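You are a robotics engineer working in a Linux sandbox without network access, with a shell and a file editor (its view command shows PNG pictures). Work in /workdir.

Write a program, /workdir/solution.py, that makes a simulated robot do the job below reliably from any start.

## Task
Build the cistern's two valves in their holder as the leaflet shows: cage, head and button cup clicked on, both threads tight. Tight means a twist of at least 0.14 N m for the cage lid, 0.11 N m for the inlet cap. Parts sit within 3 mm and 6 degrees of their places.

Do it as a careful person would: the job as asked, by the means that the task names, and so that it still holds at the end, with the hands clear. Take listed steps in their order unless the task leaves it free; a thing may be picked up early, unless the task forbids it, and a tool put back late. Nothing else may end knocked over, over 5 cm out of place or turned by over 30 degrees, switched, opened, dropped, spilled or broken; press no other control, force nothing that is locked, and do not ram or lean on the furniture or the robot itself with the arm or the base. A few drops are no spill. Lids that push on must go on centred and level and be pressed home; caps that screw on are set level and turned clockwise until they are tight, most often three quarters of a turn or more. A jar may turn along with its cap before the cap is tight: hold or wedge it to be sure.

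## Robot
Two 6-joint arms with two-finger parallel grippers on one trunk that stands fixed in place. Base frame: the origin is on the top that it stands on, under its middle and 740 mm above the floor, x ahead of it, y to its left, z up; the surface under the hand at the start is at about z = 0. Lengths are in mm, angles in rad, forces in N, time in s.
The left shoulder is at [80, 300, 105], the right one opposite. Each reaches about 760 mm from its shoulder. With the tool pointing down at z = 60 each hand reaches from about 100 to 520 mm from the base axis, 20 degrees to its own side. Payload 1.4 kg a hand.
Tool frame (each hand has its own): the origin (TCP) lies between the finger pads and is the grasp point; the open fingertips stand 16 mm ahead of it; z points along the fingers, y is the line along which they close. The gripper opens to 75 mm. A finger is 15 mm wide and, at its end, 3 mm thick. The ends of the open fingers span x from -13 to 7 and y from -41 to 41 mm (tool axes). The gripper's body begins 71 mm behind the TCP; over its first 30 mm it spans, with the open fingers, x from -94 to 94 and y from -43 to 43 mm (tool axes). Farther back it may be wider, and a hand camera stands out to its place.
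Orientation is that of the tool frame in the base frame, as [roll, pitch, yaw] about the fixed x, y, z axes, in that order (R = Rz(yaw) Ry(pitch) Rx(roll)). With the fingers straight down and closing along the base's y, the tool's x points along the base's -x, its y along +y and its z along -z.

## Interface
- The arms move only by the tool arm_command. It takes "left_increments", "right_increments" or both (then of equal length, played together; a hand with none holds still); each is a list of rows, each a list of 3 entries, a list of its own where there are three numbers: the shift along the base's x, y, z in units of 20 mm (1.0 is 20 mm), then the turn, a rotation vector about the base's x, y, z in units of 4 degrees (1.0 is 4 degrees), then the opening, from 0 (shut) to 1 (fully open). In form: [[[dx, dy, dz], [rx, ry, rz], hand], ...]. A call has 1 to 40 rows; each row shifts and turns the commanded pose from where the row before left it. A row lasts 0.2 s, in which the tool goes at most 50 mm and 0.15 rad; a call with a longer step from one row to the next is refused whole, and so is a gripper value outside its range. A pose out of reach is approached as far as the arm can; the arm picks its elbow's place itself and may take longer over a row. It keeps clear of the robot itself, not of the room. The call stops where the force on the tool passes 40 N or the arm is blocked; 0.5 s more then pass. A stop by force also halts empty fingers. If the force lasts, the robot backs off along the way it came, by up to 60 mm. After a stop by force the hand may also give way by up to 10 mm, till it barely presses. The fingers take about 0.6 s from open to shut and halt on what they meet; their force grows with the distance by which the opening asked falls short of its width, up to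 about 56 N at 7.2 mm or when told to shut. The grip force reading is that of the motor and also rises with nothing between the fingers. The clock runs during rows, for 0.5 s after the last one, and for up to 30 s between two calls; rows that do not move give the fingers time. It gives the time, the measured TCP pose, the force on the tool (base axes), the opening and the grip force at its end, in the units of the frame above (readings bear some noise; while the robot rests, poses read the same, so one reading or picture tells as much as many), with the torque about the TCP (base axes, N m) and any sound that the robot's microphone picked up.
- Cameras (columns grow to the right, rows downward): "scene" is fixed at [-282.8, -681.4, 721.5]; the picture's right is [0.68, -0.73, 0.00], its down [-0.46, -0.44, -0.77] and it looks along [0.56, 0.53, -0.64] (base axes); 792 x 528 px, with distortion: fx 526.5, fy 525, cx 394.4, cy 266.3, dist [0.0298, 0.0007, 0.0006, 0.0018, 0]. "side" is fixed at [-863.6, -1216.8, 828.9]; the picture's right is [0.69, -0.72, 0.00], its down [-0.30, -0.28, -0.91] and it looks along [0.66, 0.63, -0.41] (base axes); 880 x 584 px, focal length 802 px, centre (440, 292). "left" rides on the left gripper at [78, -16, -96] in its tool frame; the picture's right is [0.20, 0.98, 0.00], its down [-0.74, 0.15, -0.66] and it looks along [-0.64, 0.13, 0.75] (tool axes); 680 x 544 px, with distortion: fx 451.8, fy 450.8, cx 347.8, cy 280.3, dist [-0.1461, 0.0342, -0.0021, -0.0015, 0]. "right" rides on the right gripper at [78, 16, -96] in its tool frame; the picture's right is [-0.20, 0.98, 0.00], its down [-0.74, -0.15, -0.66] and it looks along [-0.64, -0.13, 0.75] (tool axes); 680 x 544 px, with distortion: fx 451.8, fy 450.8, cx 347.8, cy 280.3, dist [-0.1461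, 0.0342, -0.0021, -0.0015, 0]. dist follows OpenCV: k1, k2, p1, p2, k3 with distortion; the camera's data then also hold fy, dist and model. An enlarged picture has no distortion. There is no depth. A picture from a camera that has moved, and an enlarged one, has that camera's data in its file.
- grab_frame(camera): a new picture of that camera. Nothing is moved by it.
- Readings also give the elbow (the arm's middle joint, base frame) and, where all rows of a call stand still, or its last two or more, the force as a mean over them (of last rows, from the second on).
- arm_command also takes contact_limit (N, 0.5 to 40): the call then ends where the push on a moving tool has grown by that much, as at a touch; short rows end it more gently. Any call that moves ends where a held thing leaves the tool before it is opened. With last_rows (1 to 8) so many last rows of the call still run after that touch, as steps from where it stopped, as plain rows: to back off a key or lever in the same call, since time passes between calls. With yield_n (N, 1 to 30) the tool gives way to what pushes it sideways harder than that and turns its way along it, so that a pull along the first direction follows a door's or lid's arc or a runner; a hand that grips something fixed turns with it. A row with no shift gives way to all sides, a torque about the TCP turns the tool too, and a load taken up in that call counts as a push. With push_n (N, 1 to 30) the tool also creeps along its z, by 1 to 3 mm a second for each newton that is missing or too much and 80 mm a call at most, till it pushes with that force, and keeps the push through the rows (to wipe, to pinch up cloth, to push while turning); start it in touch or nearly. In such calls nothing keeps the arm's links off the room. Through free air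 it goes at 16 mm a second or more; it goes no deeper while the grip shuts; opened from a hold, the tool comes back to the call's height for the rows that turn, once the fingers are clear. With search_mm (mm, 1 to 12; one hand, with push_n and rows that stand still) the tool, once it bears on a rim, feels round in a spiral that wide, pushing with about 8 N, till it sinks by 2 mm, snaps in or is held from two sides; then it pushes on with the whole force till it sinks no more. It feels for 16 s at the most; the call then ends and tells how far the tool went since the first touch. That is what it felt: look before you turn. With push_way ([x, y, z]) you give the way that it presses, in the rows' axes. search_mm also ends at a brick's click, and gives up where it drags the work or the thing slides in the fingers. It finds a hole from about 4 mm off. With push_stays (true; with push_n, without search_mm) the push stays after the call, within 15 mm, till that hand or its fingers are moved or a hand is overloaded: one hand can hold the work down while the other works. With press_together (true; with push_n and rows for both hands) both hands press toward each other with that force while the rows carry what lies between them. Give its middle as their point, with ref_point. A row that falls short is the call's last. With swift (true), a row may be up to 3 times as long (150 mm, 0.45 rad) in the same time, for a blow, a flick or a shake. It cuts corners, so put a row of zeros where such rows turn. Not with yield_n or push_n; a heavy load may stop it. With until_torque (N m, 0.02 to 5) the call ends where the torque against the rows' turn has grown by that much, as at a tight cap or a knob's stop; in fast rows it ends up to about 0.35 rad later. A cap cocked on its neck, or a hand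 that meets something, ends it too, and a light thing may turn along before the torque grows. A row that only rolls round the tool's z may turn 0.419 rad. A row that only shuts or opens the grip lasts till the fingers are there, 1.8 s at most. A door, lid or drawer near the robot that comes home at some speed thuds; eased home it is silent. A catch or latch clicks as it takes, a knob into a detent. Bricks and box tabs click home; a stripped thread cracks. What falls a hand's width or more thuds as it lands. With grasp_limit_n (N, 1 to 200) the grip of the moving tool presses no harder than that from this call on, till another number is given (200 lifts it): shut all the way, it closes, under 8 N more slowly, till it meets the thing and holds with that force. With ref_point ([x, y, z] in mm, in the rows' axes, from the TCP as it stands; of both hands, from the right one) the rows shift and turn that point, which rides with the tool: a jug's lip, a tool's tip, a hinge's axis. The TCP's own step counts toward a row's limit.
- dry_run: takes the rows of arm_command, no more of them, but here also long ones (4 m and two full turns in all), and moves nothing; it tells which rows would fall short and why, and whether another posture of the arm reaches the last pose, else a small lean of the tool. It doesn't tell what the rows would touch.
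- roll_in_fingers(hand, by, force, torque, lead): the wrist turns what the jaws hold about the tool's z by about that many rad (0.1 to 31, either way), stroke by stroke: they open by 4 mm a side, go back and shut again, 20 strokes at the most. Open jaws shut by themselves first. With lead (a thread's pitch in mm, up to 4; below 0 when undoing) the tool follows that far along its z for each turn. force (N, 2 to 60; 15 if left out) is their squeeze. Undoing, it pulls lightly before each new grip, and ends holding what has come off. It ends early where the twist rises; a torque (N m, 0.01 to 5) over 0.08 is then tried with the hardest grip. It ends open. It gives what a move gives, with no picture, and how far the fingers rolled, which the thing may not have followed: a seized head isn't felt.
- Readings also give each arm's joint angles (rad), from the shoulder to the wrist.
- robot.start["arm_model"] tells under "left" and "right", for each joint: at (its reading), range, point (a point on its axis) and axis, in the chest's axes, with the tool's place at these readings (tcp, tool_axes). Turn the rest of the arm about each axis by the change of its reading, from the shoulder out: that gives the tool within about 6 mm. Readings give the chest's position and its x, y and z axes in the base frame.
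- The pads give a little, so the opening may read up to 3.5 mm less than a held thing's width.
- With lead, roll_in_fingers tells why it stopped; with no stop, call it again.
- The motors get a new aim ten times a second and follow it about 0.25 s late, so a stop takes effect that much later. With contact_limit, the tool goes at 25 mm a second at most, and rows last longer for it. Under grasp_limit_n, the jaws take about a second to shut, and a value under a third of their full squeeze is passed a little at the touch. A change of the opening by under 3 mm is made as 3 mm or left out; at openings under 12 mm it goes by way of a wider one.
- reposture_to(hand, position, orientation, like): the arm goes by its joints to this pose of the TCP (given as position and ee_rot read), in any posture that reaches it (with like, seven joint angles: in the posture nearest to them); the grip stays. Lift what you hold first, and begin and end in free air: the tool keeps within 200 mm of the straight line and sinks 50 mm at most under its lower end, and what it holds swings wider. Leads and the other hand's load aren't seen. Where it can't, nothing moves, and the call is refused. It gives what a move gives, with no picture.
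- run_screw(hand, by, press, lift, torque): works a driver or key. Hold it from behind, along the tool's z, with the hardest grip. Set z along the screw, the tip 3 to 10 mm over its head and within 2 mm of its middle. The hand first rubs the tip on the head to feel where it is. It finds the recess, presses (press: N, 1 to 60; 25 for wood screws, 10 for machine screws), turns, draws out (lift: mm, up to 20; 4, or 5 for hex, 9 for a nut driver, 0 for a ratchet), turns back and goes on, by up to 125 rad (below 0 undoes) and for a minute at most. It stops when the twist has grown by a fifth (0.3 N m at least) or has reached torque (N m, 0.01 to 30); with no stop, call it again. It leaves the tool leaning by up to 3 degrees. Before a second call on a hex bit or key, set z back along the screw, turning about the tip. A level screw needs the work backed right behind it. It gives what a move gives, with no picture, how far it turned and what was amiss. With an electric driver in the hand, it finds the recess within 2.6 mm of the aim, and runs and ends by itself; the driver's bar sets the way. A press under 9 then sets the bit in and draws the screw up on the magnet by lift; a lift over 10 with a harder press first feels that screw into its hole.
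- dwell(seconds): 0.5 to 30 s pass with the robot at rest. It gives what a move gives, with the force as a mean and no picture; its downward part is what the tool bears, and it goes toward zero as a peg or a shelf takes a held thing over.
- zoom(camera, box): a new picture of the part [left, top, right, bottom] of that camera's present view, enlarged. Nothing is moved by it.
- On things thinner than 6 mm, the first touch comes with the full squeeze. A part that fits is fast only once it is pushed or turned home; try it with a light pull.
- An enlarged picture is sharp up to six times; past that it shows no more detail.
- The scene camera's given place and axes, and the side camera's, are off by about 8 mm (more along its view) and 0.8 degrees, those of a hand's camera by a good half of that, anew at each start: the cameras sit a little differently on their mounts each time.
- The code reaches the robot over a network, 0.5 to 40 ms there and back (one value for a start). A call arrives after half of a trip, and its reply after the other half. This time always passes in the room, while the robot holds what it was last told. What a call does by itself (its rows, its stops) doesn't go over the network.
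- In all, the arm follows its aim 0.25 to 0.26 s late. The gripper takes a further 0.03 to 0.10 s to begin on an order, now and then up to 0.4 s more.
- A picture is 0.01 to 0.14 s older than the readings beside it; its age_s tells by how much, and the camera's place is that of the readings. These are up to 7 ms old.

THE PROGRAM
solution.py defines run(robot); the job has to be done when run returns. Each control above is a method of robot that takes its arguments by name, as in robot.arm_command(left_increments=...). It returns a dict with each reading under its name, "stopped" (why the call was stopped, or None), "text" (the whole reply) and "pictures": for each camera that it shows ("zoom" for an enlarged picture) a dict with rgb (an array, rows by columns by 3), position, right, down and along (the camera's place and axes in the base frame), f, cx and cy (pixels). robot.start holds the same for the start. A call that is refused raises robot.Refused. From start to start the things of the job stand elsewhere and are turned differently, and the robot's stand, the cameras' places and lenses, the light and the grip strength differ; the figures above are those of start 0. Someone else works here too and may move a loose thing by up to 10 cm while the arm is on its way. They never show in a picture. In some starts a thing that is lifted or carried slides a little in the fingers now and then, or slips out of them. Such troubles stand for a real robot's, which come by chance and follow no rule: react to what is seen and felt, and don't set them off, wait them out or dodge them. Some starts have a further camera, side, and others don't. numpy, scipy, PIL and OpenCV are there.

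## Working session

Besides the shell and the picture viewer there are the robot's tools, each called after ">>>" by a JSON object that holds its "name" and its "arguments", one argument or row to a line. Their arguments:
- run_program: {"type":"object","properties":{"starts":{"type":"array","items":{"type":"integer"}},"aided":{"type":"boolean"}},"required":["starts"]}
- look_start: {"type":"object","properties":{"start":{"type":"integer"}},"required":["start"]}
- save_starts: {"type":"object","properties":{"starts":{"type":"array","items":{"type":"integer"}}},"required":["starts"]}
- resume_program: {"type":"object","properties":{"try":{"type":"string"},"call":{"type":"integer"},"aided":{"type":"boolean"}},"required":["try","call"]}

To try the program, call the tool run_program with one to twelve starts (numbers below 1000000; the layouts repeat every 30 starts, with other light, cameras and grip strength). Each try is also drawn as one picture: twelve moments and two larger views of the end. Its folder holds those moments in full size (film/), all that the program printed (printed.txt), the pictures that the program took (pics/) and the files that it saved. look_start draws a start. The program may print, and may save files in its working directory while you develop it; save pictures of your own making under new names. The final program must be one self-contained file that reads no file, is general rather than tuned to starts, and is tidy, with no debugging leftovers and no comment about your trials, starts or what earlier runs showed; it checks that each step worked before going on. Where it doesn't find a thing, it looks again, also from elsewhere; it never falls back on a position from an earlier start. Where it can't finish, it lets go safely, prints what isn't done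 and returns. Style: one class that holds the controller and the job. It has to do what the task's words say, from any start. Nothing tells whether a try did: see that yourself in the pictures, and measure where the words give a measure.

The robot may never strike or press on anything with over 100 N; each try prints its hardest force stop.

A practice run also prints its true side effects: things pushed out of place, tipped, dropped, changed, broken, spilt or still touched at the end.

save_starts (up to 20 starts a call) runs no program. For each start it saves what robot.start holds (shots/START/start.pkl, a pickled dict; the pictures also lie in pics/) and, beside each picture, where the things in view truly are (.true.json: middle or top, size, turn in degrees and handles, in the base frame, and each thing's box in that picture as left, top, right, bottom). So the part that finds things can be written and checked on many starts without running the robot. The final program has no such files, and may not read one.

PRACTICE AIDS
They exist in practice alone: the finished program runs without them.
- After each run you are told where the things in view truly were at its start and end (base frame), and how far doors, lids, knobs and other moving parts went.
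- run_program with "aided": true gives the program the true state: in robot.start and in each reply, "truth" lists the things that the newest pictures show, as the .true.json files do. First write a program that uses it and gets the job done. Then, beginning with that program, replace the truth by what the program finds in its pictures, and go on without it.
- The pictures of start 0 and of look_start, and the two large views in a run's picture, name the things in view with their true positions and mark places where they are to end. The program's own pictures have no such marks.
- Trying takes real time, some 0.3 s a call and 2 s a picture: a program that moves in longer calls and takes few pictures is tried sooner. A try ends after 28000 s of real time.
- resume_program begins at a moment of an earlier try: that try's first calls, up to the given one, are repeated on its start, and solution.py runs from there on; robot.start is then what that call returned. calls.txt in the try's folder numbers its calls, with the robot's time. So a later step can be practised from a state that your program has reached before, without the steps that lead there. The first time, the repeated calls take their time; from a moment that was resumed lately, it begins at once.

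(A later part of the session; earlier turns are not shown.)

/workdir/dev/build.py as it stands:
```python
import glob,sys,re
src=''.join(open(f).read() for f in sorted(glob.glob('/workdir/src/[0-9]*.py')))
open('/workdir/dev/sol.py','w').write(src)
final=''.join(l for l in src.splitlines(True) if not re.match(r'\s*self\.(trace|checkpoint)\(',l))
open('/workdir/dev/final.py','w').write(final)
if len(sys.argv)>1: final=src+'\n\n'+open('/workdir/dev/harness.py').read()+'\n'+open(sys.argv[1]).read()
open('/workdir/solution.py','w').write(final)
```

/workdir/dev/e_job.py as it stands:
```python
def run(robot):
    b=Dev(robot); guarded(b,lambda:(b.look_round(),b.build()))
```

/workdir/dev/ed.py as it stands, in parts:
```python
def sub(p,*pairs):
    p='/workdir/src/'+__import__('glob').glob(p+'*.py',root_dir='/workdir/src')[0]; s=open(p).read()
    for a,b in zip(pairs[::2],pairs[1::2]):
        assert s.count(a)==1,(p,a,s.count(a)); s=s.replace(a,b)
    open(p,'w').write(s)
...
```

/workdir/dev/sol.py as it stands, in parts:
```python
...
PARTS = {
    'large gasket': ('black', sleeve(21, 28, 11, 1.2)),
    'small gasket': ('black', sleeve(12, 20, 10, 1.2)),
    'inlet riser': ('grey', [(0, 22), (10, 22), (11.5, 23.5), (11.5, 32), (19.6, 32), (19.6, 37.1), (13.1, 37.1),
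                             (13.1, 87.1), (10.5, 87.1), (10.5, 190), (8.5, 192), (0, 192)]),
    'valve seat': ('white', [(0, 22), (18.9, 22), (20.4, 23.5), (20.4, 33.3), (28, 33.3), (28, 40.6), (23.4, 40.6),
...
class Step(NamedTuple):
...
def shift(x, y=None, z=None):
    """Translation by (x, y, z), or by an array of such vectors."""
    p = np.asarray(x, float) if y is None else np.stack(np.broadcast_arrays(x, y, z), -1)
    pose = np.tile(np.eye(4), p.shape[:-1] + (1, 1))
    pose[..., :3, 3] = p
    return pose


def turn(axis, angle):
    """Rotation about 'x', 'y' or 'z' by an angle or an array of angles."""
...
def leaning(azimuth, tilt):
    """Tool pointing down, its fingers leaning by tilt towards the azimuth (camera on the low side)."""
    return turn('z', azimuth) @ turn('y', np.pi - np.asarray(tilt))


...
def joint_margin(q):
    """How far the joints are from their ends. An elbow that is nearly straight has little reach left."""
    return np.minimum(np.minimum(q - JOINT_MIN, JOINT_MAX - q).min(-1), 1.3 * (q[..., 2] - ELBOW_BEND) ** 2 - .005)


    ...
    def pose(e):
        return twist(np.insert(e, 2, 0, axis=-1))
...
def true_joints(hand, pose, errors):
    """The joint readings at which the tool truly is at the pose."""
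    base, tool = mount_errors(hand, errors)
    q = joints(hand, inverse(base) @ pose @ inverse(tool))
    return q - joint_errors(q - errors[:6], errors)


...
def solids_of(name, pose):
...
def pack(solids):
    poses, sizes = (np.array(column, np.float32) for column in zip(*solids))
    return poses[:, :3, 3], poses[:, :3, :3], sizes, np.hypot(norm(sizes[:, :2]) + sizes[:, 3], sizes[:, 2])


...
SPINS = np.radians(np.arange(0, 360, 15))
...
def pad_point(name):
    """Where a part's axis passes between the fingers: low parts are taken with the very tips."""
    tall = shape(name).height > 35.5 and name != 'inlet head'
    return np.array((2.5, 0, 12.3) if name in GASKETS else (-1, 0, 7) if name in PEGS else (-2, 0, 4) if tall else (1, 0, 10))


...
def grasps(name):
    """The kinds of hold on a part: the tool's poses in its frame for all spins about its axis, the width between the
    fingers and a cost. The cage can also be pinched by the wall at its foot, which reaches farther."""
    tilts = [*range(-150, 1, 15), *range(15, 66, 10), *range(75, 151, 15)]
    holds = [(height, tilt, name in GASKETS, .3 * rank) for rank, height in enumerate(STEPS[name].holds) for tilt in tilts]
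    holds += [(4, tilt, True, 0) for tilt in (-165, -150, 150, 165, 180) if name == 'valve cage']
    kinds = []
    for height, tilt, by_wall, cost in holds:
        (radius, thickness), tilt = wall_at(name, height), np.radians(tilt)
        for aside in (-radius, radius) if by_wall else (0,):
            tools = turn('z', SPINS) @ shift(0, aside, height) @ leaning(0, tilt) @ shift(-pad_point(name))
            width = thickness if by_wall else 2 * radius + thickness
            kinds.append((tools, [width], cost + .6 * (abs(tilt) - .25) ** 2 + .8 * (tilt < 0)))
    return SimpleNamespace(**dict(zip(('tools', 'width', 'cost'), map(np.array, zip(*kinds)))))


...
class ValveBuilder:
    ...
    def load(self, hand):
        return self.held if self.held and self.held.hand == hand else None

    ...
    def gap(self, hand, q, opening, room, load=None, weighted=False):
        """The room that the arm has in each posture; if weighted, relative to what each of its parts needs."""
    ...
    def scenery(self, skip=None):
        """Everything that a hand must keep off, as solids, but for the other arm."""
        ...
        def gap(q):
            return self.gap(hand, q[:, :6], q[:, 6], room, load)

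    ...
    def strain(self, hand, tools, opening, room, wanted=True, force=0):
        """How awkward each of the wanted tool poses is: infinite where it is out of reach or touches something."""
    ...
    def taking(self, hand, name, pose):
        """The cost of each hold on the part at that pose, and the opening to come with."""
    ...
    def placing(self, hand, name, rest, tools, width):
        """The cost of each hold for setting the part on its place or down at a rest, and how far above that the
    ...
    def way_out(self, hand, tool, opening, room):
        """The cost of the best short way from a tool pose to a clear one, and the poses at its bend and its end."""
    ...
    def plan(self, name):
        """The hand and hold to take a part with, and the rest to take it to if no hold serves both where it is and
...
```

```bash
cd /workdir; cat src/4_core.py
```

```text
class Setback(Exception):
    """Something went otherwise than planned; the step can be tried again."""


class Stop(Setback):
    """A move ended early."""


class ValveBuilder:
    """The controller and the job."""

    def __init__(self, robot):
        self.robot, self.reading = robot, dict(robot.start)
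        self.rng = np.random.default_rng(0)
        self.aim = {hand: self.posture(hand) for hand in HANDS}         # the joint angles last asked for
        self.lead = {hand: np.zeros(6) for hand in HANDS}               # by how much they must pass those wanted
        self.opening = {hand: FULL_OPENING for hand in HANDS}
        self.errors = {hand: np.zeros(len(ARM_ERRORS)) for hand in HANDS}
        self.play = {hand: np.zeros(6) for hand in HANDS}
        self.tables = {hand: [np.array(TABLE_HUE)] for hand in HANDS}   # the table's hue in each picture
        self.watching = {hand: None for hand in HANDS}                  # the shot of a hand that watches the holder
        self.shunned = {hand: [] for hand in HANDS}                     # postures near which a move has ended early
        self.held, self.boldness = None, 0                              # chance is mixed into choices after setbacks
        self.shots, self.things, self.sightings, self.glimpses = [], [], [], []
        self.known, self.last_seen, self.leaflet = {}, {}, None
        self.built, self.fastened = [], set()                           # parts on their places; those clicked or tight
        self.twists = {}                                                # what was felt while each cap was turned
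        self.unseen, self.hints, self.decoys = np.ones(len(CELLS)), [], []          # where to search, and where not
        self.astray = set()                                             # parts that may lie any way up
        self.stated_mount, self.mount, self.viewpoints = {}, {}, {}
        for hand in HANDS:
            view = make_view(robot.start['pictures'][hand], self.tables[hand][0])
            self.tables[hand] = [view.table]
            self.stated_mount[hand] = inverse(view.pose) @ self.read_pose(hand)
            self.mount[hand], _ = fit_fingers(view, self.stated_mount[hand], self.width(hand))
            self.viewpoints[hand] = self.viewpoints_among(hand, self.rng.uniform(JOINT_MIN, JOINT_MAX, (120000, 6)))

    # ------------------------------------------------------------ moving

    def call(self, control, **arguments):
        try:
            reply = getattr(self.robot, control)(**arguments)
        except self.robot.Refused as refusal:
            raise Setback(str(refusal)) from refusal
        self.reading.update(reply)
        if self.held and any(sound in reply['text'].partition('heard:')[2] for sound in ('snap', 'click')):
            self.fastened.add(self.held.name)
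        return reply

    def read_pose(self, hand):
        return twist([*Rotation.from_euler('xyz', self.reading[hand + '_ee_rot']).as_rotvec(),
                      *self.reading[hand + '_position']])

    def posture(self, hand):
        return joints(hand, self.read_pose(hand))

    def width(self, hand):
        return self.reading[hand + '_width']

    def load(self, hand):
        return self.held if self.held and self.held.hand == hand else None

    def tool(self, hand):
        """Where the tool truly is."""
        return changed(true_pose(hand, self.posture(hand), self.errors[hand]), self.play[hand])

    def held_pose(self):
        return self.tool(self.held.hand) @ self.held.grip

    def posture_for(self, hand, poses, slack=5):
        """The postures for tool poses, or the nearest ones if these are a little out of reach."""
        postures = true_joints(hand, changed(poses, -self.play[hand]), self.errors[hand])
        rows = postures.reshape(-1, 6)
        for i in np.flatnonzero(joint_margin(rows) < .012):
            rows[i], off = within_range(hand, rows[i])
            if off > slack:
                raise Setback('the place is out of reach')
        return rows.reshape(postures.shape)

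    def send(self, hand, aims, pace=1., openings=None, hard=False, **options):
        """Takes the joints' aims through the given ones, in rows that are short enough. A hard press is built up in
        short calls, since a long one would count as blocked."""
        rows, batch, self.watching[hand] = [], 3 if hard else 40, None
        aims = np.clip(aims, JOINT_MIN + .005, JOINT_MAX - .005)
        for aim, opening in zip(aims, [self.opening[hand]] * len(aims) if openings is None else openings):
            poses = forward(hand, np.linspace(self.aim[hand], aim, 11))
            steps = change(poses[:-1], poses[1:])
            count = int(10 * max(norm(steps[:, 3:]).max() / 36, norm(steps[:, :3]).max() / .13) / pace) + 1
            widths = opening + np.fix(np.linspace(self.opening[hand] - opening, 0, count + 1)[1:] / 10) * 10
            rows += increments(forward(hand, np.linspace(self.aim[hand], aim, count + 1)), widths)
            self.aim[hand], self.opening[hand] = aim, opening
        for i in range(0, len(rows), batch):
            reply = self.call('arm_command', **{hand + '_increments': rows[i:i + batch]}, **options)
            if reply['stopped'] or 'out of reach' in reply['text']:
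                self.aim[hand], self.lead[hand] = self.posture(hand), np.zeros(6)
                self.shunned[hand] += [] if hard else [self.posture(hand)]
                with suppress(Setback):
                    self.call('reposture_to', hand=hand, position=reply[hand + '_position'],
                              orientation=reply[hand + '_ee_rot'], like=reply[hand + '_joint angles'])
                raise Stop(reply['stopped'] or 'the arm cannot get there')

    def too_near_itself(self, hand, tools, opening):
        """Would the robot refuse those tool poses, with some room to spare, as too near its own body?"""
        base = min(ARM_BASE.values(), key=lambda base: norm(tools[-1][:3, 3] - base))
        inward = (base - tools[-1][:3, 3]) * (1, 1, 0)
        if norm(inward) > 260 and tools[-1][0, 3] > 220:
            return False
        q = true_joints(hand, shift(3 * unit(inward)) @ tools, self.errors[hand])
        poses = forward(hand, np.r_[np.linspace(self.aim[hand], q[0], 9), q[1:]])
        text = self.call('dry_run', **{hand + '_increments': increments(poses, opening)})['text']
        short = re.search(r"(\d+) \(row \d+: the arm would meet the robot's body", text)
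        return bool(short) and int(short[1]) >= 8

    def glide(self, hand, *poses, pace=.4, slack=5):
        """Moves the tool through the poses in straight lines."""
        legs = []
        for start, end in zip([self.tool(hand), *poses], poses):
            way = change(start, end)
            count = int(max(norm(way[3:]) / 34, norm(way[:3]) / .12) / pace) + 1
            legs.append(changed(start, way * np.linspace(0, 1, count + 1)[1:, None]))
        postures = self.posture_for(hand, np.concatenate(legs), slack)
        self.send(hand, postures + self.lead[hand] + FRICTION * np.tanh((postures - self.posture(hand)) / .004))

    def settle(self, hand, pose, within=1., point=(0, 0, 0)):
        """Corrects the aim until the tool, judged at that point of it, rests close enough to the pose. Gives how
        far off it remains."""
        goal = self.posture_for(hand, pose)
        for _ in range(5):
            off, short = change(self.tool(hand) @ shift(point), pose @ shift(point)), goal - self.posture(hand)
            if norm(off[3:] * (1, 1, .7)) < within and norm(off[:3]) < .015:
                break
            self.lead[hand] = np.clip(self.lead[hand] + .45 * short, -.035, .035)
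            self.send(hand, [goal + self.lead[hand] + FRICTION * np.tanh(short / .004)])
        return norm(change(self.tool(hand) @ shift(point), pose @ shift(point))[3:])

    def press(self, hand, poses, force, point, pace=.3):
        """Takes the tool through the poses, its soft joints bent so that the point of it presses down. Tells whether
        the arm could give that force."""
        q = self.posture_for(hand, poses)
        aims, hard = q + self.lead[hand] + bend(hand, q, (0, 0, -force), point), stretch(hand, q[-1], force) > 95
        if joint_margin(aims).min() < -.08:
            return False
        try:
            self.send(hand, aims, .45 if hard else pace, hard=hard)
        except Stop:
            if not hard:
                raise
            return False
        return True

    def set_opening(self, hand, opening, **options):
        self.opening[hand] = opening
        self.send(hand, [self.aim[hand]] * 2, **options)

    def spheres(self, hand, q, opening, load=None):
        """The middles of the spheres that cover an arm and its load, the table of them, and the arm's frames."""
        frames, own = true_links(hand, q, self.errors[hand]), hand_spheres(hand)
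        if load:
            part = part_spheres(load.name)
            own = np.r_[own, np.c_[apply(load.grip, part[:, :3]), part[:, 3:]]]
        middles = [apply(frames[-1], own[:, :3] + np.multiply.outer(opening, own[:, 5:] * (0, 1, 0)))]
        middles += [apply(frame, arm[:, :3]) for frame, arm in zip(frames, ARM_SPHERES)]
        return np.concatenate(middles, -2), np.vstack([own, *ARM_SPHERES]), frames

    def gap(self, hand, q, opening, room, load=None, weighted=False):
        """The room that the arm has in each posture; if weighted, relative to what each of its parts needs."""
        middles, table, (shoulder, _, _, wrist, _) = self.spheres(hand, q, opening, load)
        gaps = sphere_gaps(middles, table[:, 3], room)
        own = slice(len(table) - sum(map(len, ARM_SPHERES)))
        near = apply(inverse(shoulder), middles[:, own])
        near[..., 2] -= np.clip(near[..., 2], 0, UPPER_ARM)
        gaps[:, own] = np.minimum(gaps[:, own], norm(near) - table[own, 3] - 45)
        column = middles[:, own] - ARM_BASE[hand]
        column[..., 2] -= np.clip(column[..., 2], 0, 120)
        gaps[:, own] = np.minimum(gaps[:, own], norm(column) - table[own, 3] - 78)
        ahead = ((wrist[:, :2, 3] - ARM_BASE[hand][:2]) * np.c_[np.cos(q[:, 0]), np.sin(q[:, 0])]).sum(1)
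        return np.minimum((gaps / table[:, 4] if weighted else gaps).min(1), ahead - 40)

    def arm_solids(self, hand, q):
        shoulder, elbow, pitch, _, tool = true_links(hand, q, self.errors[hand])
        return [solid(shoulder, 0, 0, 0, 345, 66), solid(elbow @ shift(-28, 0, 0), 28, 0, -70, 315, 68),
                solid(pitch @ shift(-25, 0, 0), 25, 0, 0, 135, 66), solid(tool, 80, 40, -180, -45, 30),
                solid(tool @ shift(-25, 0, 0), 30, 45, -45, 25, 15)]

    def scenery(self, skip=None):
        """Everything that a hand must keep off, as solids, but for the other arm."""
        things = [*self.known.values(), *self.last_seen.values()]
        solids = STAND + [s for thing in things if thing.name != skip for s in solids_of(thing.name, thing.pose)]
        if 'holder' not in self.known:
            return solids + [solid(shift(670, 0, 0), 200, 1200, 0, 900)]
        holder = self.known['holder'].pose
        solids += [solid(holder @ shift(600, 0, 0), 200, 1500, 0, 900), solid(holder @ shift(0, 900, 0), 900, 200, 0, 320)]
        if self.leaflet:
            front = holder @ self.leaflet.place @ turn('y', LEAFLET_LEAN)
            return solids + [solid(front @ shift(70, 0, 0), 74, LEAFLET_WIDTH / 2 + 10, -80, LEAFLET_HEIGHT + 10)]
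        return solids + [solid(holder @ shift(100, 0, 0) @ turn('y', LEAFLET_LEAN) @ shift(100, 0, 0), 100, 320, -80, 320)]

    def room(self, hand, extra=()):
        other = other_hand(hand)
        carried = solids_of(self.held.name, self.held_pose()) if self.load(other) else []
        return pack(self.scenery() + self.arm_solids(other, self.posture(other)) + carried + list(extra))

    def travel(self, hand, goal, opening=None, extra=()):
        """Moves the arm to a posture on a path that keeps off everything known."""
        room, load = self.room(hand, extra), self.load(hand)
        start = np.r_[self.posture(hand), self.width(hand)]
        goal = np.r_[goal, start[6] if opening is None else opening]

        def gap(q):
            return self.gap(hand, q[:, :6], q[:, 6], room, load)

        if gap(goal[None])[0] < 0:
            raise Setback('the place to go to is taken')
        path = find_path(gap, start, goal, 20, self.rng) or find_path(gap, start, goal, 10, self.rng)
        if not path:
            raise Setback('there is no free path')
        path = np.repeat(path[1:], 2, 0)
        self.play[hand], self.lead[hand] = np.zeros(6), self.lead[hand] / 2
        self.send(hand, path[:, :6] + self.lead[hand], .8 if load else 1, None if opening is None else path[:, 6])
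```

```bash
cd /workdir/dev; cat t52.py replay.py ed.py; cat sm.sh res.sh; grep -n -i "cup" ../runs/051_start6/out.txt | tail -40 | cut -c1-220
```

```text
from t41 import *
name='valve cage'
b=load('048_start6','inlet_head'); pose=b.known[name].pose; k=grasps(name); w=k.width[:,0]<5
print(pose[:3,3],k.width[w,0])
c,o=b.taking('left',name,pose); print(np.isfinite(c).sum(),np.sort(c.ravel())[:5])
room=pack(b.scenery(name)+solids_of(name,pose)); T=pose@k.tools[w]; q=true_joints('left',T,b.errors['left']); ok=joint_margin(q)>.06
m,t,_=b.spheres('left',q[ok],np.full(ok.sum(),28.)); g=sphere_gaps(m,t[:,3],room)/t[:,4]
for i in np.argsort(-g.min(1))[:6]: j=g[i].argmin(); print(g[i].min(),j,t[j],apply(inverse(pose),m[i,j]),m[i,j],T[ok][i][:3,2])
for r in b.free_rests(name,pose)[8:]:
    cc=b.taking('left',name,r)[0]; print(r[:2,3],r[:2,2],cc[w].min(),cc[~w].min())
print('---')
room, lifted = pack(b.scenery()), pack(b.scenery(name))
for kind,spin in zip(*np.nonzero(np.isfinite(c))):
    hold=k.tools[kind,spin]; print(kind,spin,o[kind,spin],b.way_out('left',pose@hold,o[kind,spin],room)[0],b.strain('left',shift(0,0,[12,25,45])@pose@hold,3.9,lifted))
    print([round(float(b.taking('left',name,r)[0][kind].min()),1) for r in b.free_rests(name,pose)[8:]])
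    T=shift(-hold[:3,2]@pose[:3,:3].T*np.array([5,11,19,29,41,55])[:,None])@pose@hold; q=true_joints('left',T,b.errors['left'])
    m,t,_=b.spheres('left',q,np.full(len(q),28.)); g=sphere_gaps(m,t[:,3],room)/t[:,4]
    for i in range(len(q)): j=g[i].argmin(); print('  ',g[i].min(),j,m[i,j],q[i])
import json, glob, pickle, re, time, sys, os
from sol import *
import sol
from mont import mont
np.set_printoptions(precision=2,suppress=True,linewidth=200)
def pic(f):
    p=json.load(open(f[:-3]+'json')); p['rgb']=cv2.imread(f)[:,:,::-1].copy(); return p
def rundir(run): return min(glob.glob(f'/workdir/runs/{run}*'),key=len)
class Replay:
    def __init__(s,run):
        s.dir=rundir(run); s.log=pickle.load(open(s.dir+'/log.pkl','rb'))
        s.start={**s.log[0]['r'],'pictures':{h:pic(f'{s.dir}/pics/000_{h}.png') for h in HANDS if os.path.exists(f'{s.dir}/pics/000_{h}.png')}}
        s.shots=[l for l in s.log if l['control'] in('grab_frame','zoom')]; s.byn={l['n']:l for l in s.log}
        fs=sorted([f for f in glob.glob(s.dir+'/pics/*.png') if '/000_' not in f],key=lambda f:int(f.split('/')[-1].split('_')[0]))
        for l,f in zip(s.shots[::-1],fs[::-1]): l['file']=f
    def reply(s,l):
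        k='zoom' if l['control']=='zoom' else l['args']['camera']
        return {**l['r'],'pictures':{k:pic(l['file'])}}
    def grab_frame(s,camera,box=None): return s.reply(s.cur)
    zoom=grab_frame
def show(v,name,f,size=300,scale=None):
    c=f.uv.mean(0); half=max(np.ptp(f.uv,axis=0).max()*.62,25); k=size/2/half
    M=np.float32([[k,0,size/2-k*c[0]],[0,k,size/2-k*c[1]]]); im=np.uint8(np.clip(cv2.warpAffine(v.image,M,(size,size),flags=cv2.INTER_CUBIC),0,255))
    for x,y in (f.uv-c)*k+size/2: cv2.circle(im,(int(x*16),int(y*16)),12,(255,0,255),-1,cv2.LINE_AA,4)
    cv2.putText(im,'%s q%.2f r%.2f c%.2f'%(name.split()[-1],quality(f),f.rim,f.creases),(2,size-22),0,.45,(255,255,0)); cv2.putText(im,'f%.2f s%.2f fr%.2f sh%.2f st%.1f'%(f.filled,f.spilled,f.free,f.share,f.strain),(2,size-6),0,.45,(255,255,0))
    return im
def load(run,tag):
    b=ValveBuilder.__new__(ValveBuilder); b.__dict__.update(pickle.load(open(rundir(run)+f'/ck_{tag}.pkl','rb'))); b.robot=Replay(run); return b
def view_of(b,n):
    l=b.robot.cur=b.robot.byn[n]; h=l['args']['camera']; b.reading.update(l['r']); b.watching[h]=None; b.play={k:np.zeros(6) for k in HANDS}
    if l['control']=='zoom': b.zoom_box=lambda *a:None
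    return b.take_view(h,None if l['control']=='grab_frame' else 0)
def at(run,n,R=None):
    "the state just before picture call n, and that view"
    b=ValveBuilder.__new__(ValveBuilder); b.__dict__.update(pickle.load(open(rundir(run)+f'/st/{n-1}.pkl','rb'))); b.robot=R or Replay(run); b.glimpses=[]
    if not hasattr(b,'tables'): b.tables={h:[np.array(TABLE_HUE)] for h in HANDS}
    l=b.robot.cur=b.robot.byn[n]; b.zoom_box=lambda *a:None
    return b,b.take_view(l['args']['camera'],None if l['control']=='grab_frame' else 0)
def sub(p,*pairs):
    p='/workdir/src/'+__import__('glob').glob(p+'*.py',root_dir='/workdir/src')[0]; s=open(p).read()
    for a,b in zip(pairs[::2],pairs[1::2]):
        assert s.count(a)==1,(p,a,s.count(a)); s=s.replace(a,b)
    open(p,'w').write(s)
def method(p,name,text):
    "replaces a whole method/function"
    import re
    p='/workdir/src/'+__import__('glob').glob(p+'*.py',root_dir='/workdir/src')[0]; s=open(p).read()
    m=re.search(r'^( *)def %s\(.*?(?=^\1(?:def |# ---|@|class )|^[^ \n]|\Z)'%name,s,re.S|re.M); assert m,name
    old=m.group(0); tail=old[len(old.rstrip('\n')):]
    open(p,'w').write(s[:m.start()]+(text.strip('\n')+tail if text else '')+s[m.end():])
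#!/bin/bash
# sm.sh RUN: short summary of all starts of a run
for d in /workdir/runs/$1*; do echo "== $(basename $d): $(grep CHECKPOINT $d/out.txt | grep -v thread | awk '{printf "%s:%s ", $1, $(NF-2)}')"; grep -E "SETBACK|Error|Setback|TEXT|NOT DONE" $d/out.txt | grep -v "heard: snap" | cut -c1-${2:-150} | head -${3:-12}; grep -o "MISSING.*leaflet" $d/out.txt | grep -v '\[\]'; done
#!/bin/bash
# res.sh RUN TAG [tail] [N]: build for resuming at that checkpoint (or at st/N.pkl on top of it)
cd /workdir/dev; d=$(ls -d /workdir/runs/$1* | sort | head -1); python build.py ${3:-e_res.py}; echo "STATE='$d/ck_$2.pkl ${4:+$d/st/$4.pkl}'" >> /workdir/solution.py; grep "CHECKPOINT ${2//_/ }" $d/out.txt; basename $d
1:28 known float 8 0.93 [416 224  18]; lid 8 0.98 [638 349  14]; holder 5 0.97 [407  57  20]; block 5 0.99 [583 190  13]; float 2 0.87 [476 -18  24]; tube 3 0.80 [678 147  43]; gasket 3 0.85 [337 477   6]; ring 3 0.85 [2
307:862 forget button cup True
308:862 SETBACK button cup no hand can take it
309:890 SETBACK button cup it is nowhere to be seen
310:904 forget button cup True
311:904 SETBACK button cup no hand can take it
312:912 forget button cup True
313:912 SETBACK button cup no hand can take it
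314:916 forget button cup True
315:916 SETBACK button cup no hand can take it
316:926 forget button cup True
317:926 SETBACK button cup no hand can take it
318:928 forget button cup True
319:928 SETBACK button cup no hand can take it
320:930 forget button cup True
321:930 SETBACK button cup no hand can take it
322:938 forget button cup True
323:938 SETBACK button cup no hand can take it
324:966 SETBACK button cup it is nowhere to be seen
325:966 NOT DONE the button cup could not be built in
```

```bash
cd /workdir/dev; export OMP_NUM_THREADS=1; cat t41.py; python build.py e_job.py; cat > t53.py <<'EOF'
from t41 import *
name='button cup'
b=load('051_start6','cage_lid'); pose=b.known[name].pose; k=grasps(name)
print(pose, b.known['holder'].pose)
for n,t in b.known.items(): print(n,t.pose[:3,3])
T=pose@k.tools; q=true_joints('left',T,b.errors['left']); m=joint_margin(q)
tilts=[*range(-150, 1, 15), *range(15, 66, 10), *range(75, 151, 15)]
room=pack(b.scenery(name)+solids_of(name,pose))
for i,t in enumerate(tilts):
    if 10<t<95:
        j=np.argsort(-m[i])[:3]
        print(t,j,m[i,j],b.gap('left',q[i,j],np.full(3,63.),room,weighted=True), q[i,j[0]])
EOF
python t53.py; ls ../runs/051_start6 | head -40
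```

```text
from replay import *
def state(run,n):
    b=ValveBuilder.__new__(ValveBuilder); b.__dict__.update(pickle.load(open(rundir(run)+f'/st/{n}.pkl','rb'))); b.trace=print; return b
if __name__=='__main__':
    for n in (29,31,33,36,185,192):
        b=state('041_start4',n)
        for h in HANDS:
            q=b.posture(h); fr=links(h,q)
            m,t,_=b.spheres(h,q[None],[b.width(h)]); g=sphere_gaps(m,t[:,3],b.room(h),100)[0]
            print(n,h,q,'elbow',fr[1][:3,3].round(),'wrist',fr[2][:3,3].round(),fr[3][:3,3].round(),'tcp',fr[4][:3,3].round(),'gap %.0f'%g.min(),m[0,g.argmin()].round())
    print(b.known['holder'].pose[:3,3],b.known['height ring'].pose[:3,3])
[[  1.    -0.     0.01 716.82]
 [ -0.     1.     0.   419.59]
 [ -0.01  -0.     1.    -0.06]
 [  0.     0.     0.     1.  ]] [[  0.71   0.71  -0.   407.37]
 [ -0.71   0.71   0.    59.61]
 [  0.     0.     1.    -0.16]
 [  0.     0.     0.     1.  ]]
holder [407.37  59.61  -0.16]
flush block [583.16 192.62  -0.18]
full flush ring [367.97 299.46  -0.1 ]
inlet block [ 278.04 -111.74   -0.21]
button cup [716.82 419.59  -0.06]
half flush stud [246.85 378.29   0.04]
large gasket [454.92 104.34  40.37]
small gasket [358.22  12.99  41.64]
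inlet riser [359.3   12.85  17.72]
valve seat [454.41 106.29  17.64]
height ring [359.54  12.79 105.52]
flush seal [455.13 107.58  68.88]
lift tube [454.54 107.57  85.35]
inlet float [359.02  13.17 118.73]
flush float [453.47 107.23  89.45]
inlet head [359.12  13.06 191.86]
valve cage [454.6  106.85  58.53]
inlet diaphragm [358.7   12.58 218.68]
inlet cap [358.91  12.28 219.1 ]
cage lid [455.88 107.27 166.61]
15 [ 6 20  5] [-0.06 -0.06 -0.06] [-25.65 -25.06 -24.58] [ 0.18  1.32  0.24  1.59 -0.27 -1.34]
25 [ 6 20  5] [-0.06 -0.06 -0.06] [-23.96 -21.82 -20.44] [ 0.13  1.32  0.24  1.57 -0.44 -1.38]
35 [ 6 20  5] [-0.06 -0.06 -0.06] [-21.24 -17.55 -15.22] [ 0.08  1.33  0.24  1.56 -0.62 -1.42]
45 [ 6 20  5] [-0.06 -0.06 -0.06] [-17.67 -12.59  -9.37] [ 0.04  1.35  0.24  1.56 -0.8  -1.46]
55 [1 0 2] [0.66 0.62 0.47] [-0.76 -0.77 -0.77] [ 0.16  1.02  0.96  0.25 -0.09 -0.01]
65 [1 0 2] [0.97 0.95 0.88] [-8.55 -8.56 -8.56] [ 0.16  0.93  1.27 -0.15 -0.1   0.  ]
75 [2 0 1] [1.08 1.05 1.03] [-16.1  -16.1  -16.09] [ 0.07  0.95  1.38 -0.43 -0.44 -0.08]
90 [ 3 22 23] [0.7  0.63 0.62] [-26.47 -26.5  -26.46] [-0.01  1.13  1.32 -0.83 -0.81  0.04]
calls.txt
ck_cage_lid.pkl
ck_flush_float.pkl
ck_flush_seal.pkl
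ck_height_ring.pkl
ck_inlet_cap.pkl
ck_inlet_diaphragm.pkl
ck_inlet_float.pkl
ck_inlet_head.pkl
ck_inlet_riser.pkl
ck_large_gasket.pkl
ck_lift_tube.pkl
ck_small_gasket.pkl
ck_survey.pkl
ck_thread_cage_lid.pkl
ck_thread_inlet_cap.pkl
ck_valve_cage.pkl
ck_valve_seat.pkl
film
film.png
log.pkl
out.txt
pics
printed.txt
solution.py
st
v
```

```bash
cd /workdir/dev; export OMP_NUM_THREADS=1; cat > t53.py <<'EOF'
from t41 import *
name='button cup'
b=load('051_start6','cage_lid'); pose=b.known[name].pose
room=pack(b.scenery(name)+solids_of(name,pose))
for h in (19,22):
  for t in (45,47,48,49,50,51,52,53,54,55,56):
    T=pose@turn('z',SPINS)@shift(0,0,h)@leaning(0,np.radians(t))@shift(-pad_point(name))
    q=true_joints('left',T,b.errors['left']); m=joint_margin(q); j=np.argsort(-m)[:3]
    print(h,t,j,m[j],b.gap('left',q[j],np.full(3,63.),room,weighted=True), q[j[0]])
import json,glob
for s in range(30):
    f=glob.glob(f'/workdir/shots/{s}/**/*scene*.true.json',recursive=True)
    if not f: continue
    T=json.load(open(f[0])); T=T if isinstance(T,list) else T.get('things',T)
    if s==0: print(T[0])
    out=[]
    for t in T:
        p=t.get('middle') or t.get('top')
        d=min(np.hypot(p[0]-60,p[1]-y) for y in (300,-300))
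        if d>560: out.append((t['name'][:22],int(d)))
    print(s,out)
EOF
python t53.py 2>&1 | cut -c1-220
```

```text
19 45 [ 6 20  5] [-0.06 -0.06 -0.06] [-17.67 -12.59  -9.37] [ 0.04  1.35  0.24  1.56 -0.8  -1.46]
19 47 [ 1  6 20] [ 0.03 -0.06 -0.06] [  5.49 -16.87 -11.54] [ 0.16  1.25  0.41  0.71 -0.08 -0.02]
19 48 [1 0 6] [ 0.11  0.07 -0.06] [  4.71   4.7  -16.46] [ 0.16  1.19  0.54  0.62 -0.08 -0.02]
19 49 [1 0 2] [0.19 0.15 0.02] [3.93 3.92 3.92] [ 0.16  1.15  0.63  0.55 -0.08 -0.02]
19 50 [1 0 2] [0.27 0.23 0.09] [3.15 3.14 3.14] [ 0.16  1.12  0.7   0.49 -0.08 -0.02]
19 51 [1 0 2] [0.35 0.31 0.17] [2.37 2.36 2.36] [ 0.16  1.09  0.77  0.44 -0.08 -0.01]
19 52 [1 0 2] [0.43 0.39 0.24] [1.59 1.57 1.57] [ 0.16  1.07  0.82  0.39 -0.09 -0.01]
19 53 [1 0 2] [0.51 0.47 0.32] [0.8  0.79 0.79] [ 0.16  1.05  0.87  0.34 -0.09 -0.01]
19 54 [1 0 2] [0.59 0.55 0.39] [0.02 0.01 0.01] [ 0.16  1.03  0.92  0.29 -0.09 -0.01]
19 55 [1 0 2] [0.66 0.62 0.47] [-0.76 -0.77 -0.77] [ 0.16  1.02  0.96  0.25 -0.09 -0.01]
19 56 [1 0 2] [0.7  0.68 0.54] [-1.55 -1.56 -1.56] [ 0.16  1.    1.    0.21 -0.09 -0.01]
22 45 [ 6 20  5] [-0.06 -0.06 -0.06] [-15.43 -10.26  -6.98] [ 0.04  1.35  0.24  1.57 -0.8  -1.46]
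22 47 [ 1  6 20] [ 0.02 -0.06 -0.06] [  6.31 -14.62  -9.2 ] [ 0.16  1.27  0.37  0.73 -0.08 -0.02]
22 48 [1 0 6] [ 0.1   0.06 -0.06] [  5.71   5.7  -14.21] [ 0.16  1.2   0.52  0.63 -0.08 -0.02]
22 49 [1 0 2] [0.18 0.14 0.  ] [4.93 4.92 4.92] [ 0.16  1.15  0.62  0.56 -0.08 -0.02]
22 50 [1 0 2] [0.26 0.22 0.08] [4.15 4.14 4.14] [ 0.16  1.12  0.69  0.5  -0.08 -0.02]
22 51 [1 0 2] [0.34 0.3  0.15] [3.37 3.36 3.36] [ 0.16  1.09  0.76  0.45 -0.08 -0.01]
22 52 [1 0 2] [0.42 0.38 0.23] [2.59 2.57 2.58] [ 0.16  1.07  0.81  0.4  -0.09 -0.01]
22 53 [1 0 2] [0.5  0.46 0.3 ] [1.8  1.79 1.79] [ 0.16  1.05  0.86  0.35 -0.09 -0.01]
22 54 [1 0 2] [0.58 0.53 0.38] [1.02 1.01 1.01] [ 0.16  1.03  0.91  0.3  -0.09 -0.01]
22 55 [1 0 2] [0.65 0.61 0.45] [0.24 0.23 0.23] [ 0.16  1.02  0.95  0.26 -0.09 -0.01]
22 56 [1 0 2] [0.69 0.67 0.53] [-0.55 -0.56 -0.56] [ 0.16  1.    0.99  0.22 -0.09 -0.01]
{'name': 'large gasket', 'centre': [198.0, -135.0, 6.0], 'size': [56.0, 56.0, 11.0], 'yaw': -62.0, 'tilt': 0, 'foot_top_z': [0.0, 11.0], 'box': [336, 299, 363, 322]}
Traceback (most recent call last):
  File "/workdir/dev/t53.py", line 19, in <module>
    d=min(np.hypot(p[0]-60,p[1]-y) for y in (300,-300))
  File "/workdir/dev/t53.py", line 19, in <genexpr>
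    d=min(np.hypot(p[0]-60,p[1]-y) for y in (300,-300))
                   ~^^^
TypeError: 'NoneType' object is not subscriptable
```

```bash
cd /workdir/dev; export OMP_NUM_THREADS=1; python - <<'EOF'
from ed import *
sub('3',"tilts = [*range(-150, 1, 15), *range(15, 66, 10), *range(75, 151, 15)]","tilts = [*range(-150, 1, 15), 15, 25, 35, 44, 50, 56, 65, *range(75, 151, 15)]")
EOF
python build.py e_job.py; cat > t53.py <<'EOF'
from t41 import *
name='button cup'
b=load('051_start6','cage_lid'); b.too_near_itself=lambda *a:False; b.trace=print
p=b.plan(name); print(p.cost,p.hand,p.hold,p.rest)
import json,glob
for s in range(30):
    f=glob.glob(f'/workdir/shots/{s}/**/*scene*.true.json',recursive=True)
    if not f: continue
    T=json.load(open(f[0])); T=T if isinstance(T,list) else T.get('things',T)
    out=[]
    for t in T:
        p=t.get('centre')
        if not p: continue
        d=min(np.hypot(p[0]-60,p[1]-y) for y in (300,-300))
        if d>560 and t['name'] in PARTS: out.append((t['name'][:22],int(d)))
    print(s,out)
EOF
python t53.py 2>&1 | cut -c1-220; sed -n 1,400p ../runs/051_start18/out.txt | awk '$1>=470 && $1<=730' | cut -c1-200
```

```text
Traceback (most recent call last):
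  File "/workdir/dev/t53.py", line 4, in <module>
    p=b.plan(name); print(p.cost,p.hand,p.hold,p.rest)
  File "/workdir/dev/sol.py", line 1813, in plan
    raise Setback('no hand can take it')
sol.Setback: no hand can take it
470   press 16.53 0.34 [-2.1  0.5 13.8]
471   press 20.53 -3.20 [-0.3  0.2 19.1]
472 TEXT heard: snap
472   press 24.53 -11.86 [ 0.7 -2.5 22.2]
474 down 0.92 0.00
478 check 0.81 0.87
478   off deg[-0.1 -0.7 -0. ] mm[-0.4  0.1  0.8]
478 CHECKPOINT inlet head t535 c81
478 plan valve cage cost 1.4 left h70 t65 open 75 rest None
483 SETBACK valve cage it is no longer where it was
483 plan valve cage cost 1.8 left h70 t65 open 75 rest None
491 gripped 54.30 56.00 41.40
493  held l 0.83 dg 0.4d 1.3 
499  held l 0.71 rz 0.51 dg 0.2d 0.5 off 0.6d -0.5 -1.0 134.1
507  held l 0.71 rz 0.79 dg 0.0d 0.1 off 0.4d -1.3 1.8 116.5
511  held l 0.72 rz 0.74 dg 0.0d 0.6 off 0.3d -0.6 0.4 117.2
512   lower 0 [ -0.1  -0.4 112.9] 54.30
513   lower 0 [  0.3  -0.1 109.6] 54.30
514   lower 0 [  0.1  -1.2 107.3] 54.30
515   lower 0 [  0.6   0.4 103.2] 54.30
516   lower 0 [ 1.2 -0.5 95.7] 54.30
517   lower 0.00 [-0.7 -0.1 83.1] 54.30
518   lower 0.00 [ 3.3 -0.2 79.4] 54.30
519   lower 0.00 [ 2.7 -0.6 79.5] 54.30
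520   lower 4.00 [ 1.2  0.8 78.8] 54.30
521   lower 8.00 [ 0.4  0.3 78.1] 54.30
522   lower 12.00 [-0.8  0.4 77.4] 54.30
530  held l 0.73 rz 0.50 dg 1.7d 2.0 off 2.0d 2.1 0.2 135.8
537  held l 0.73 rz 0.74 dg 0.1d 0.4 off 0.4d -0.1 -0.3 115.2
538   lower 0 [ -0.   -0.9 111.2] 54.30
539   lower 0 [ -0.1   0.2 105.6] 54.30
540   lower 0 [-0.  -0.6 95.4] 54.30
541   lower 0.00 [ 0.6  0.3 80.7] 54.30
542   lower 0.00 [ 6.9 -1.5 79.7] 54.30
543   lower 4.00 [ 2.5 -0.6 79.4] 54.30
544   lower 8.00 [ 1.9 -0.3 78.3] 54.30
545   lower 12.00 [ 0.8 -0.5 77.4] 54.30
547 SETBACK valve cage it does not go on
549  held l 0.71 dg 2.3d 3.7 
554  held l 0.77 dg 0.2d 0.4 
564 plan valve cage cost 1.2 left h69 t55 open 75 rest None
569 SETBACK valve cage it is no longer where it was
569 plan valve cage cost 1.2 left h69 t45 open 75 rest None
574 SETBACK valve cage it is no longer where it was
575 plan valve cage cost 1.3 left h69 t45 open 75 rest None
577 forget valve cage False
577 SETBACK valve cage it is no longer where it was
605 SETBACK valve cage it is nowhere to be seen
633 SETBACK valve cage it is nowhere to be seen
641 check 0.27 0.16
641 askew 0.24 0.20
651 plan valve cage cost 7.7 left h77 t135 open 75 rest (array([192., 498.]), array([-0.7,  0.7,  0. ]))
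664 gripped 55.20 56.00 42.00
666  held l 0.67 dg 0.5d 0.4 
672  held l 0.53 dg 0.0d 0.2 
680 plan valve cage cost 3.9 left h71 t75 open 75 rest None
691 gripped 54.90 56.00 42.70
693  held l 0.69 dg 0.6d 0.7 
696  held l 0.60 rz 0.54 dg 0.3d 0.3 off 0.3d 3.4 1.8 134.4
701  held l 0.60 rz 0.53 dg 0.3d 0.3 off 0.8d -1.0 0.1 115.9
702   lower 0 [  0.3  -0.6 109.3] 54.90
703   lower 0 [ -0.2   0.3 102.6] 54.90
704   lower 0 [ 1.4 -0.5 87.8] 54.90
705   lower 0 [ 0.6 -0.3 69.3] 54.90
706   lower 0 [ 1.1 -0.3 51.6] 54.90
707   lower 0 [ 1.6 -0.1 34.7] 54.90
708   lower 0 [-0.1 -0.  17.8] 54.90
709   lower 0 [0.3 0.2 1.7] 54.90
710   lower 0 [-1.  -0.3  1.2] 54.90
711   press 4.50 0.46 [-1.   1.1  3.1]
712   press 8.50 -0.85 [-0.4 -0.3  8.5]
713   press 12.50 -1.36 [-0.9 -1.1 12.7]
714 TEXT heard: snap
714   press 16.50 -3.04 [-1.   0.1 15.1]
716 down 0.23 0.00
720 check 0.69 0.80
720   off deg[-1.   0.9  0. ] mm[-0.1 -0.2 -0. ]
720 CHECKPOINT valve cage t920 c123
721 plan inlet diaphragm cost 0.8 left h21 t45 open 36 rest None
730 gripped 9.80 12.00 9.30
```

```bash
cd /workdir/dev; export OMP_NUM_THREADS=1; cat > t53.py <<'EOF'
from t41 import *
name='button cup'
b=load('051_start6','cage_lid'); b.too_near_itself=lambda *a:False; b.trace=print
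pose=b.known[name].pose; k=grasps(name)
c,o=b.taking('left',name,pose); print(np.isfinite(c).sum(),np.sort(c.ravel())[:5])
room, lifted = pack(b.scenery()), pack(b.scenery(name))
for kind,spin in zip(*np.nonzero(np.isfinite(c))):
    hold=k.tools[kind,spin]; print(kind,spin,o[kind,spin],b.way_out('left',pose@hold,o[kind,spin],room)[0],b.strain('left',shift(0,0,[12,25,45])@pose@hold,50,lifted))
    print(joint_margin(true_joints('left',shift(0,0,[12,25,45])@pose@hold,b.errors['left'])))
    print(b.placing('left',name,None,k.tools,k.width)[0][kind])
import json,glob
for s in range(30):
    f=glob.glob(f'/workdir/shots/{s}/**/*scene*.true.json',recursive=True)
    if not f: continue
    T=json.load(open(f[0])); T=T if isinstance(T,list) else T.get('things',T)
    out=[]
    for t in T:
        p=t.get('centre')
        if not p: continue
        d=min(np.hypot(p[0]-60,p[1]-y) for y in (300,-300))
        if d>560 and t['name'] in PARTS: out.append((t['name'][:22],int(d)))
    print(s,out)
EOF
python t53.py 2>&1 | cut -c1-220; python mv.py 051_start18 508 577 l,r,lz,rz; cat mv.py
```

```text
3 [0.93 1.14 2.45  inf  inf]
15 0 74.0 0.6945053590791037 [1.24 1.93  inf]
[ 0.18  0.11 -0.02]
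[4.21 2.39 0.88  inf  inf  inf  inf  inf  inf  inf  inf  inf  inf  inf  inf  inf  inf  inf  inf  inf 3.39 8.8  6.95 5.23]
15 1 74.0 0.5494871858862233 [0.95 1.47  inf]
[0.22 0.15 0.04]
[4.21 2.39 0.88  inf  inf  inf  inf  inf  inf  inf  inf  inf  inf  inf  inf  inf  inf  inf  inf  inf 3.39 8.8  6.95 5.23]
15 2 74.0 1.643297225921351 [inf inf inf]
[ 0.04 -0.06 -0.06]
[4.21 2.39 0.88  inf  inf  inf  inf  inf  inf  inf  inf  inf  inf  inf  inf  inf  inf  inf  inf  inf 3.39 8.8  6.95 5.23]
0 []
1 [('inlet diaphragm', 611)]
2 []
3 []
4 [('cage lid', 652)]
5 []
6 [('lift tube', 628), ('valve cage', 766), ('cage lid', 573), ('button cup', 661)]
7 [('cage lid', 573)]
8 []
9 []
10 []
11 [('half flush stud', 570)]
12 []
13 []
14 [('large gasket', 565)]
15 []
16 []
17 []
18 [('full flush ring', 574)]
19 []
20 [('lift tube', 573)]
21 []
22 []
23 []
24 [('valve seat', 576), ('full flush ring', 600)]
25 []
26 []
27 []
28 []
29 []
16
import sys; from mont import *
run=sys.argv[1]; run=min(glob.glob(f'/workdir/runs/{run}*'),key=len) if '/' not in run else run
a,b=(int(sys.argv[2]),int(sys.argv[3])) if len(sys.argv)>3 else (0,9999)
fs=[f for f in sorted(glob.glob(run+'/v/*.jpg')) if a<=int(f.split('/')[-1][:4])<=b]
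if len(sys.argv)>4: fs=[f for f in fs if f.endswith(tuple(x+'.jpg' for x in sys.argv[4].split(',')))]
n=len(fs); cols=2 if n<=4 else 3 if n<=9 else 4 if n<=16 else 6 if n<=36 else 8; w=min(680,1640//cols)
mont([cv2.imread(f)[:480,:,::-1] for f in fs],[f.split('/')[-1][:-4] for f in fs],cols,w,w*480//680); print(n)
```

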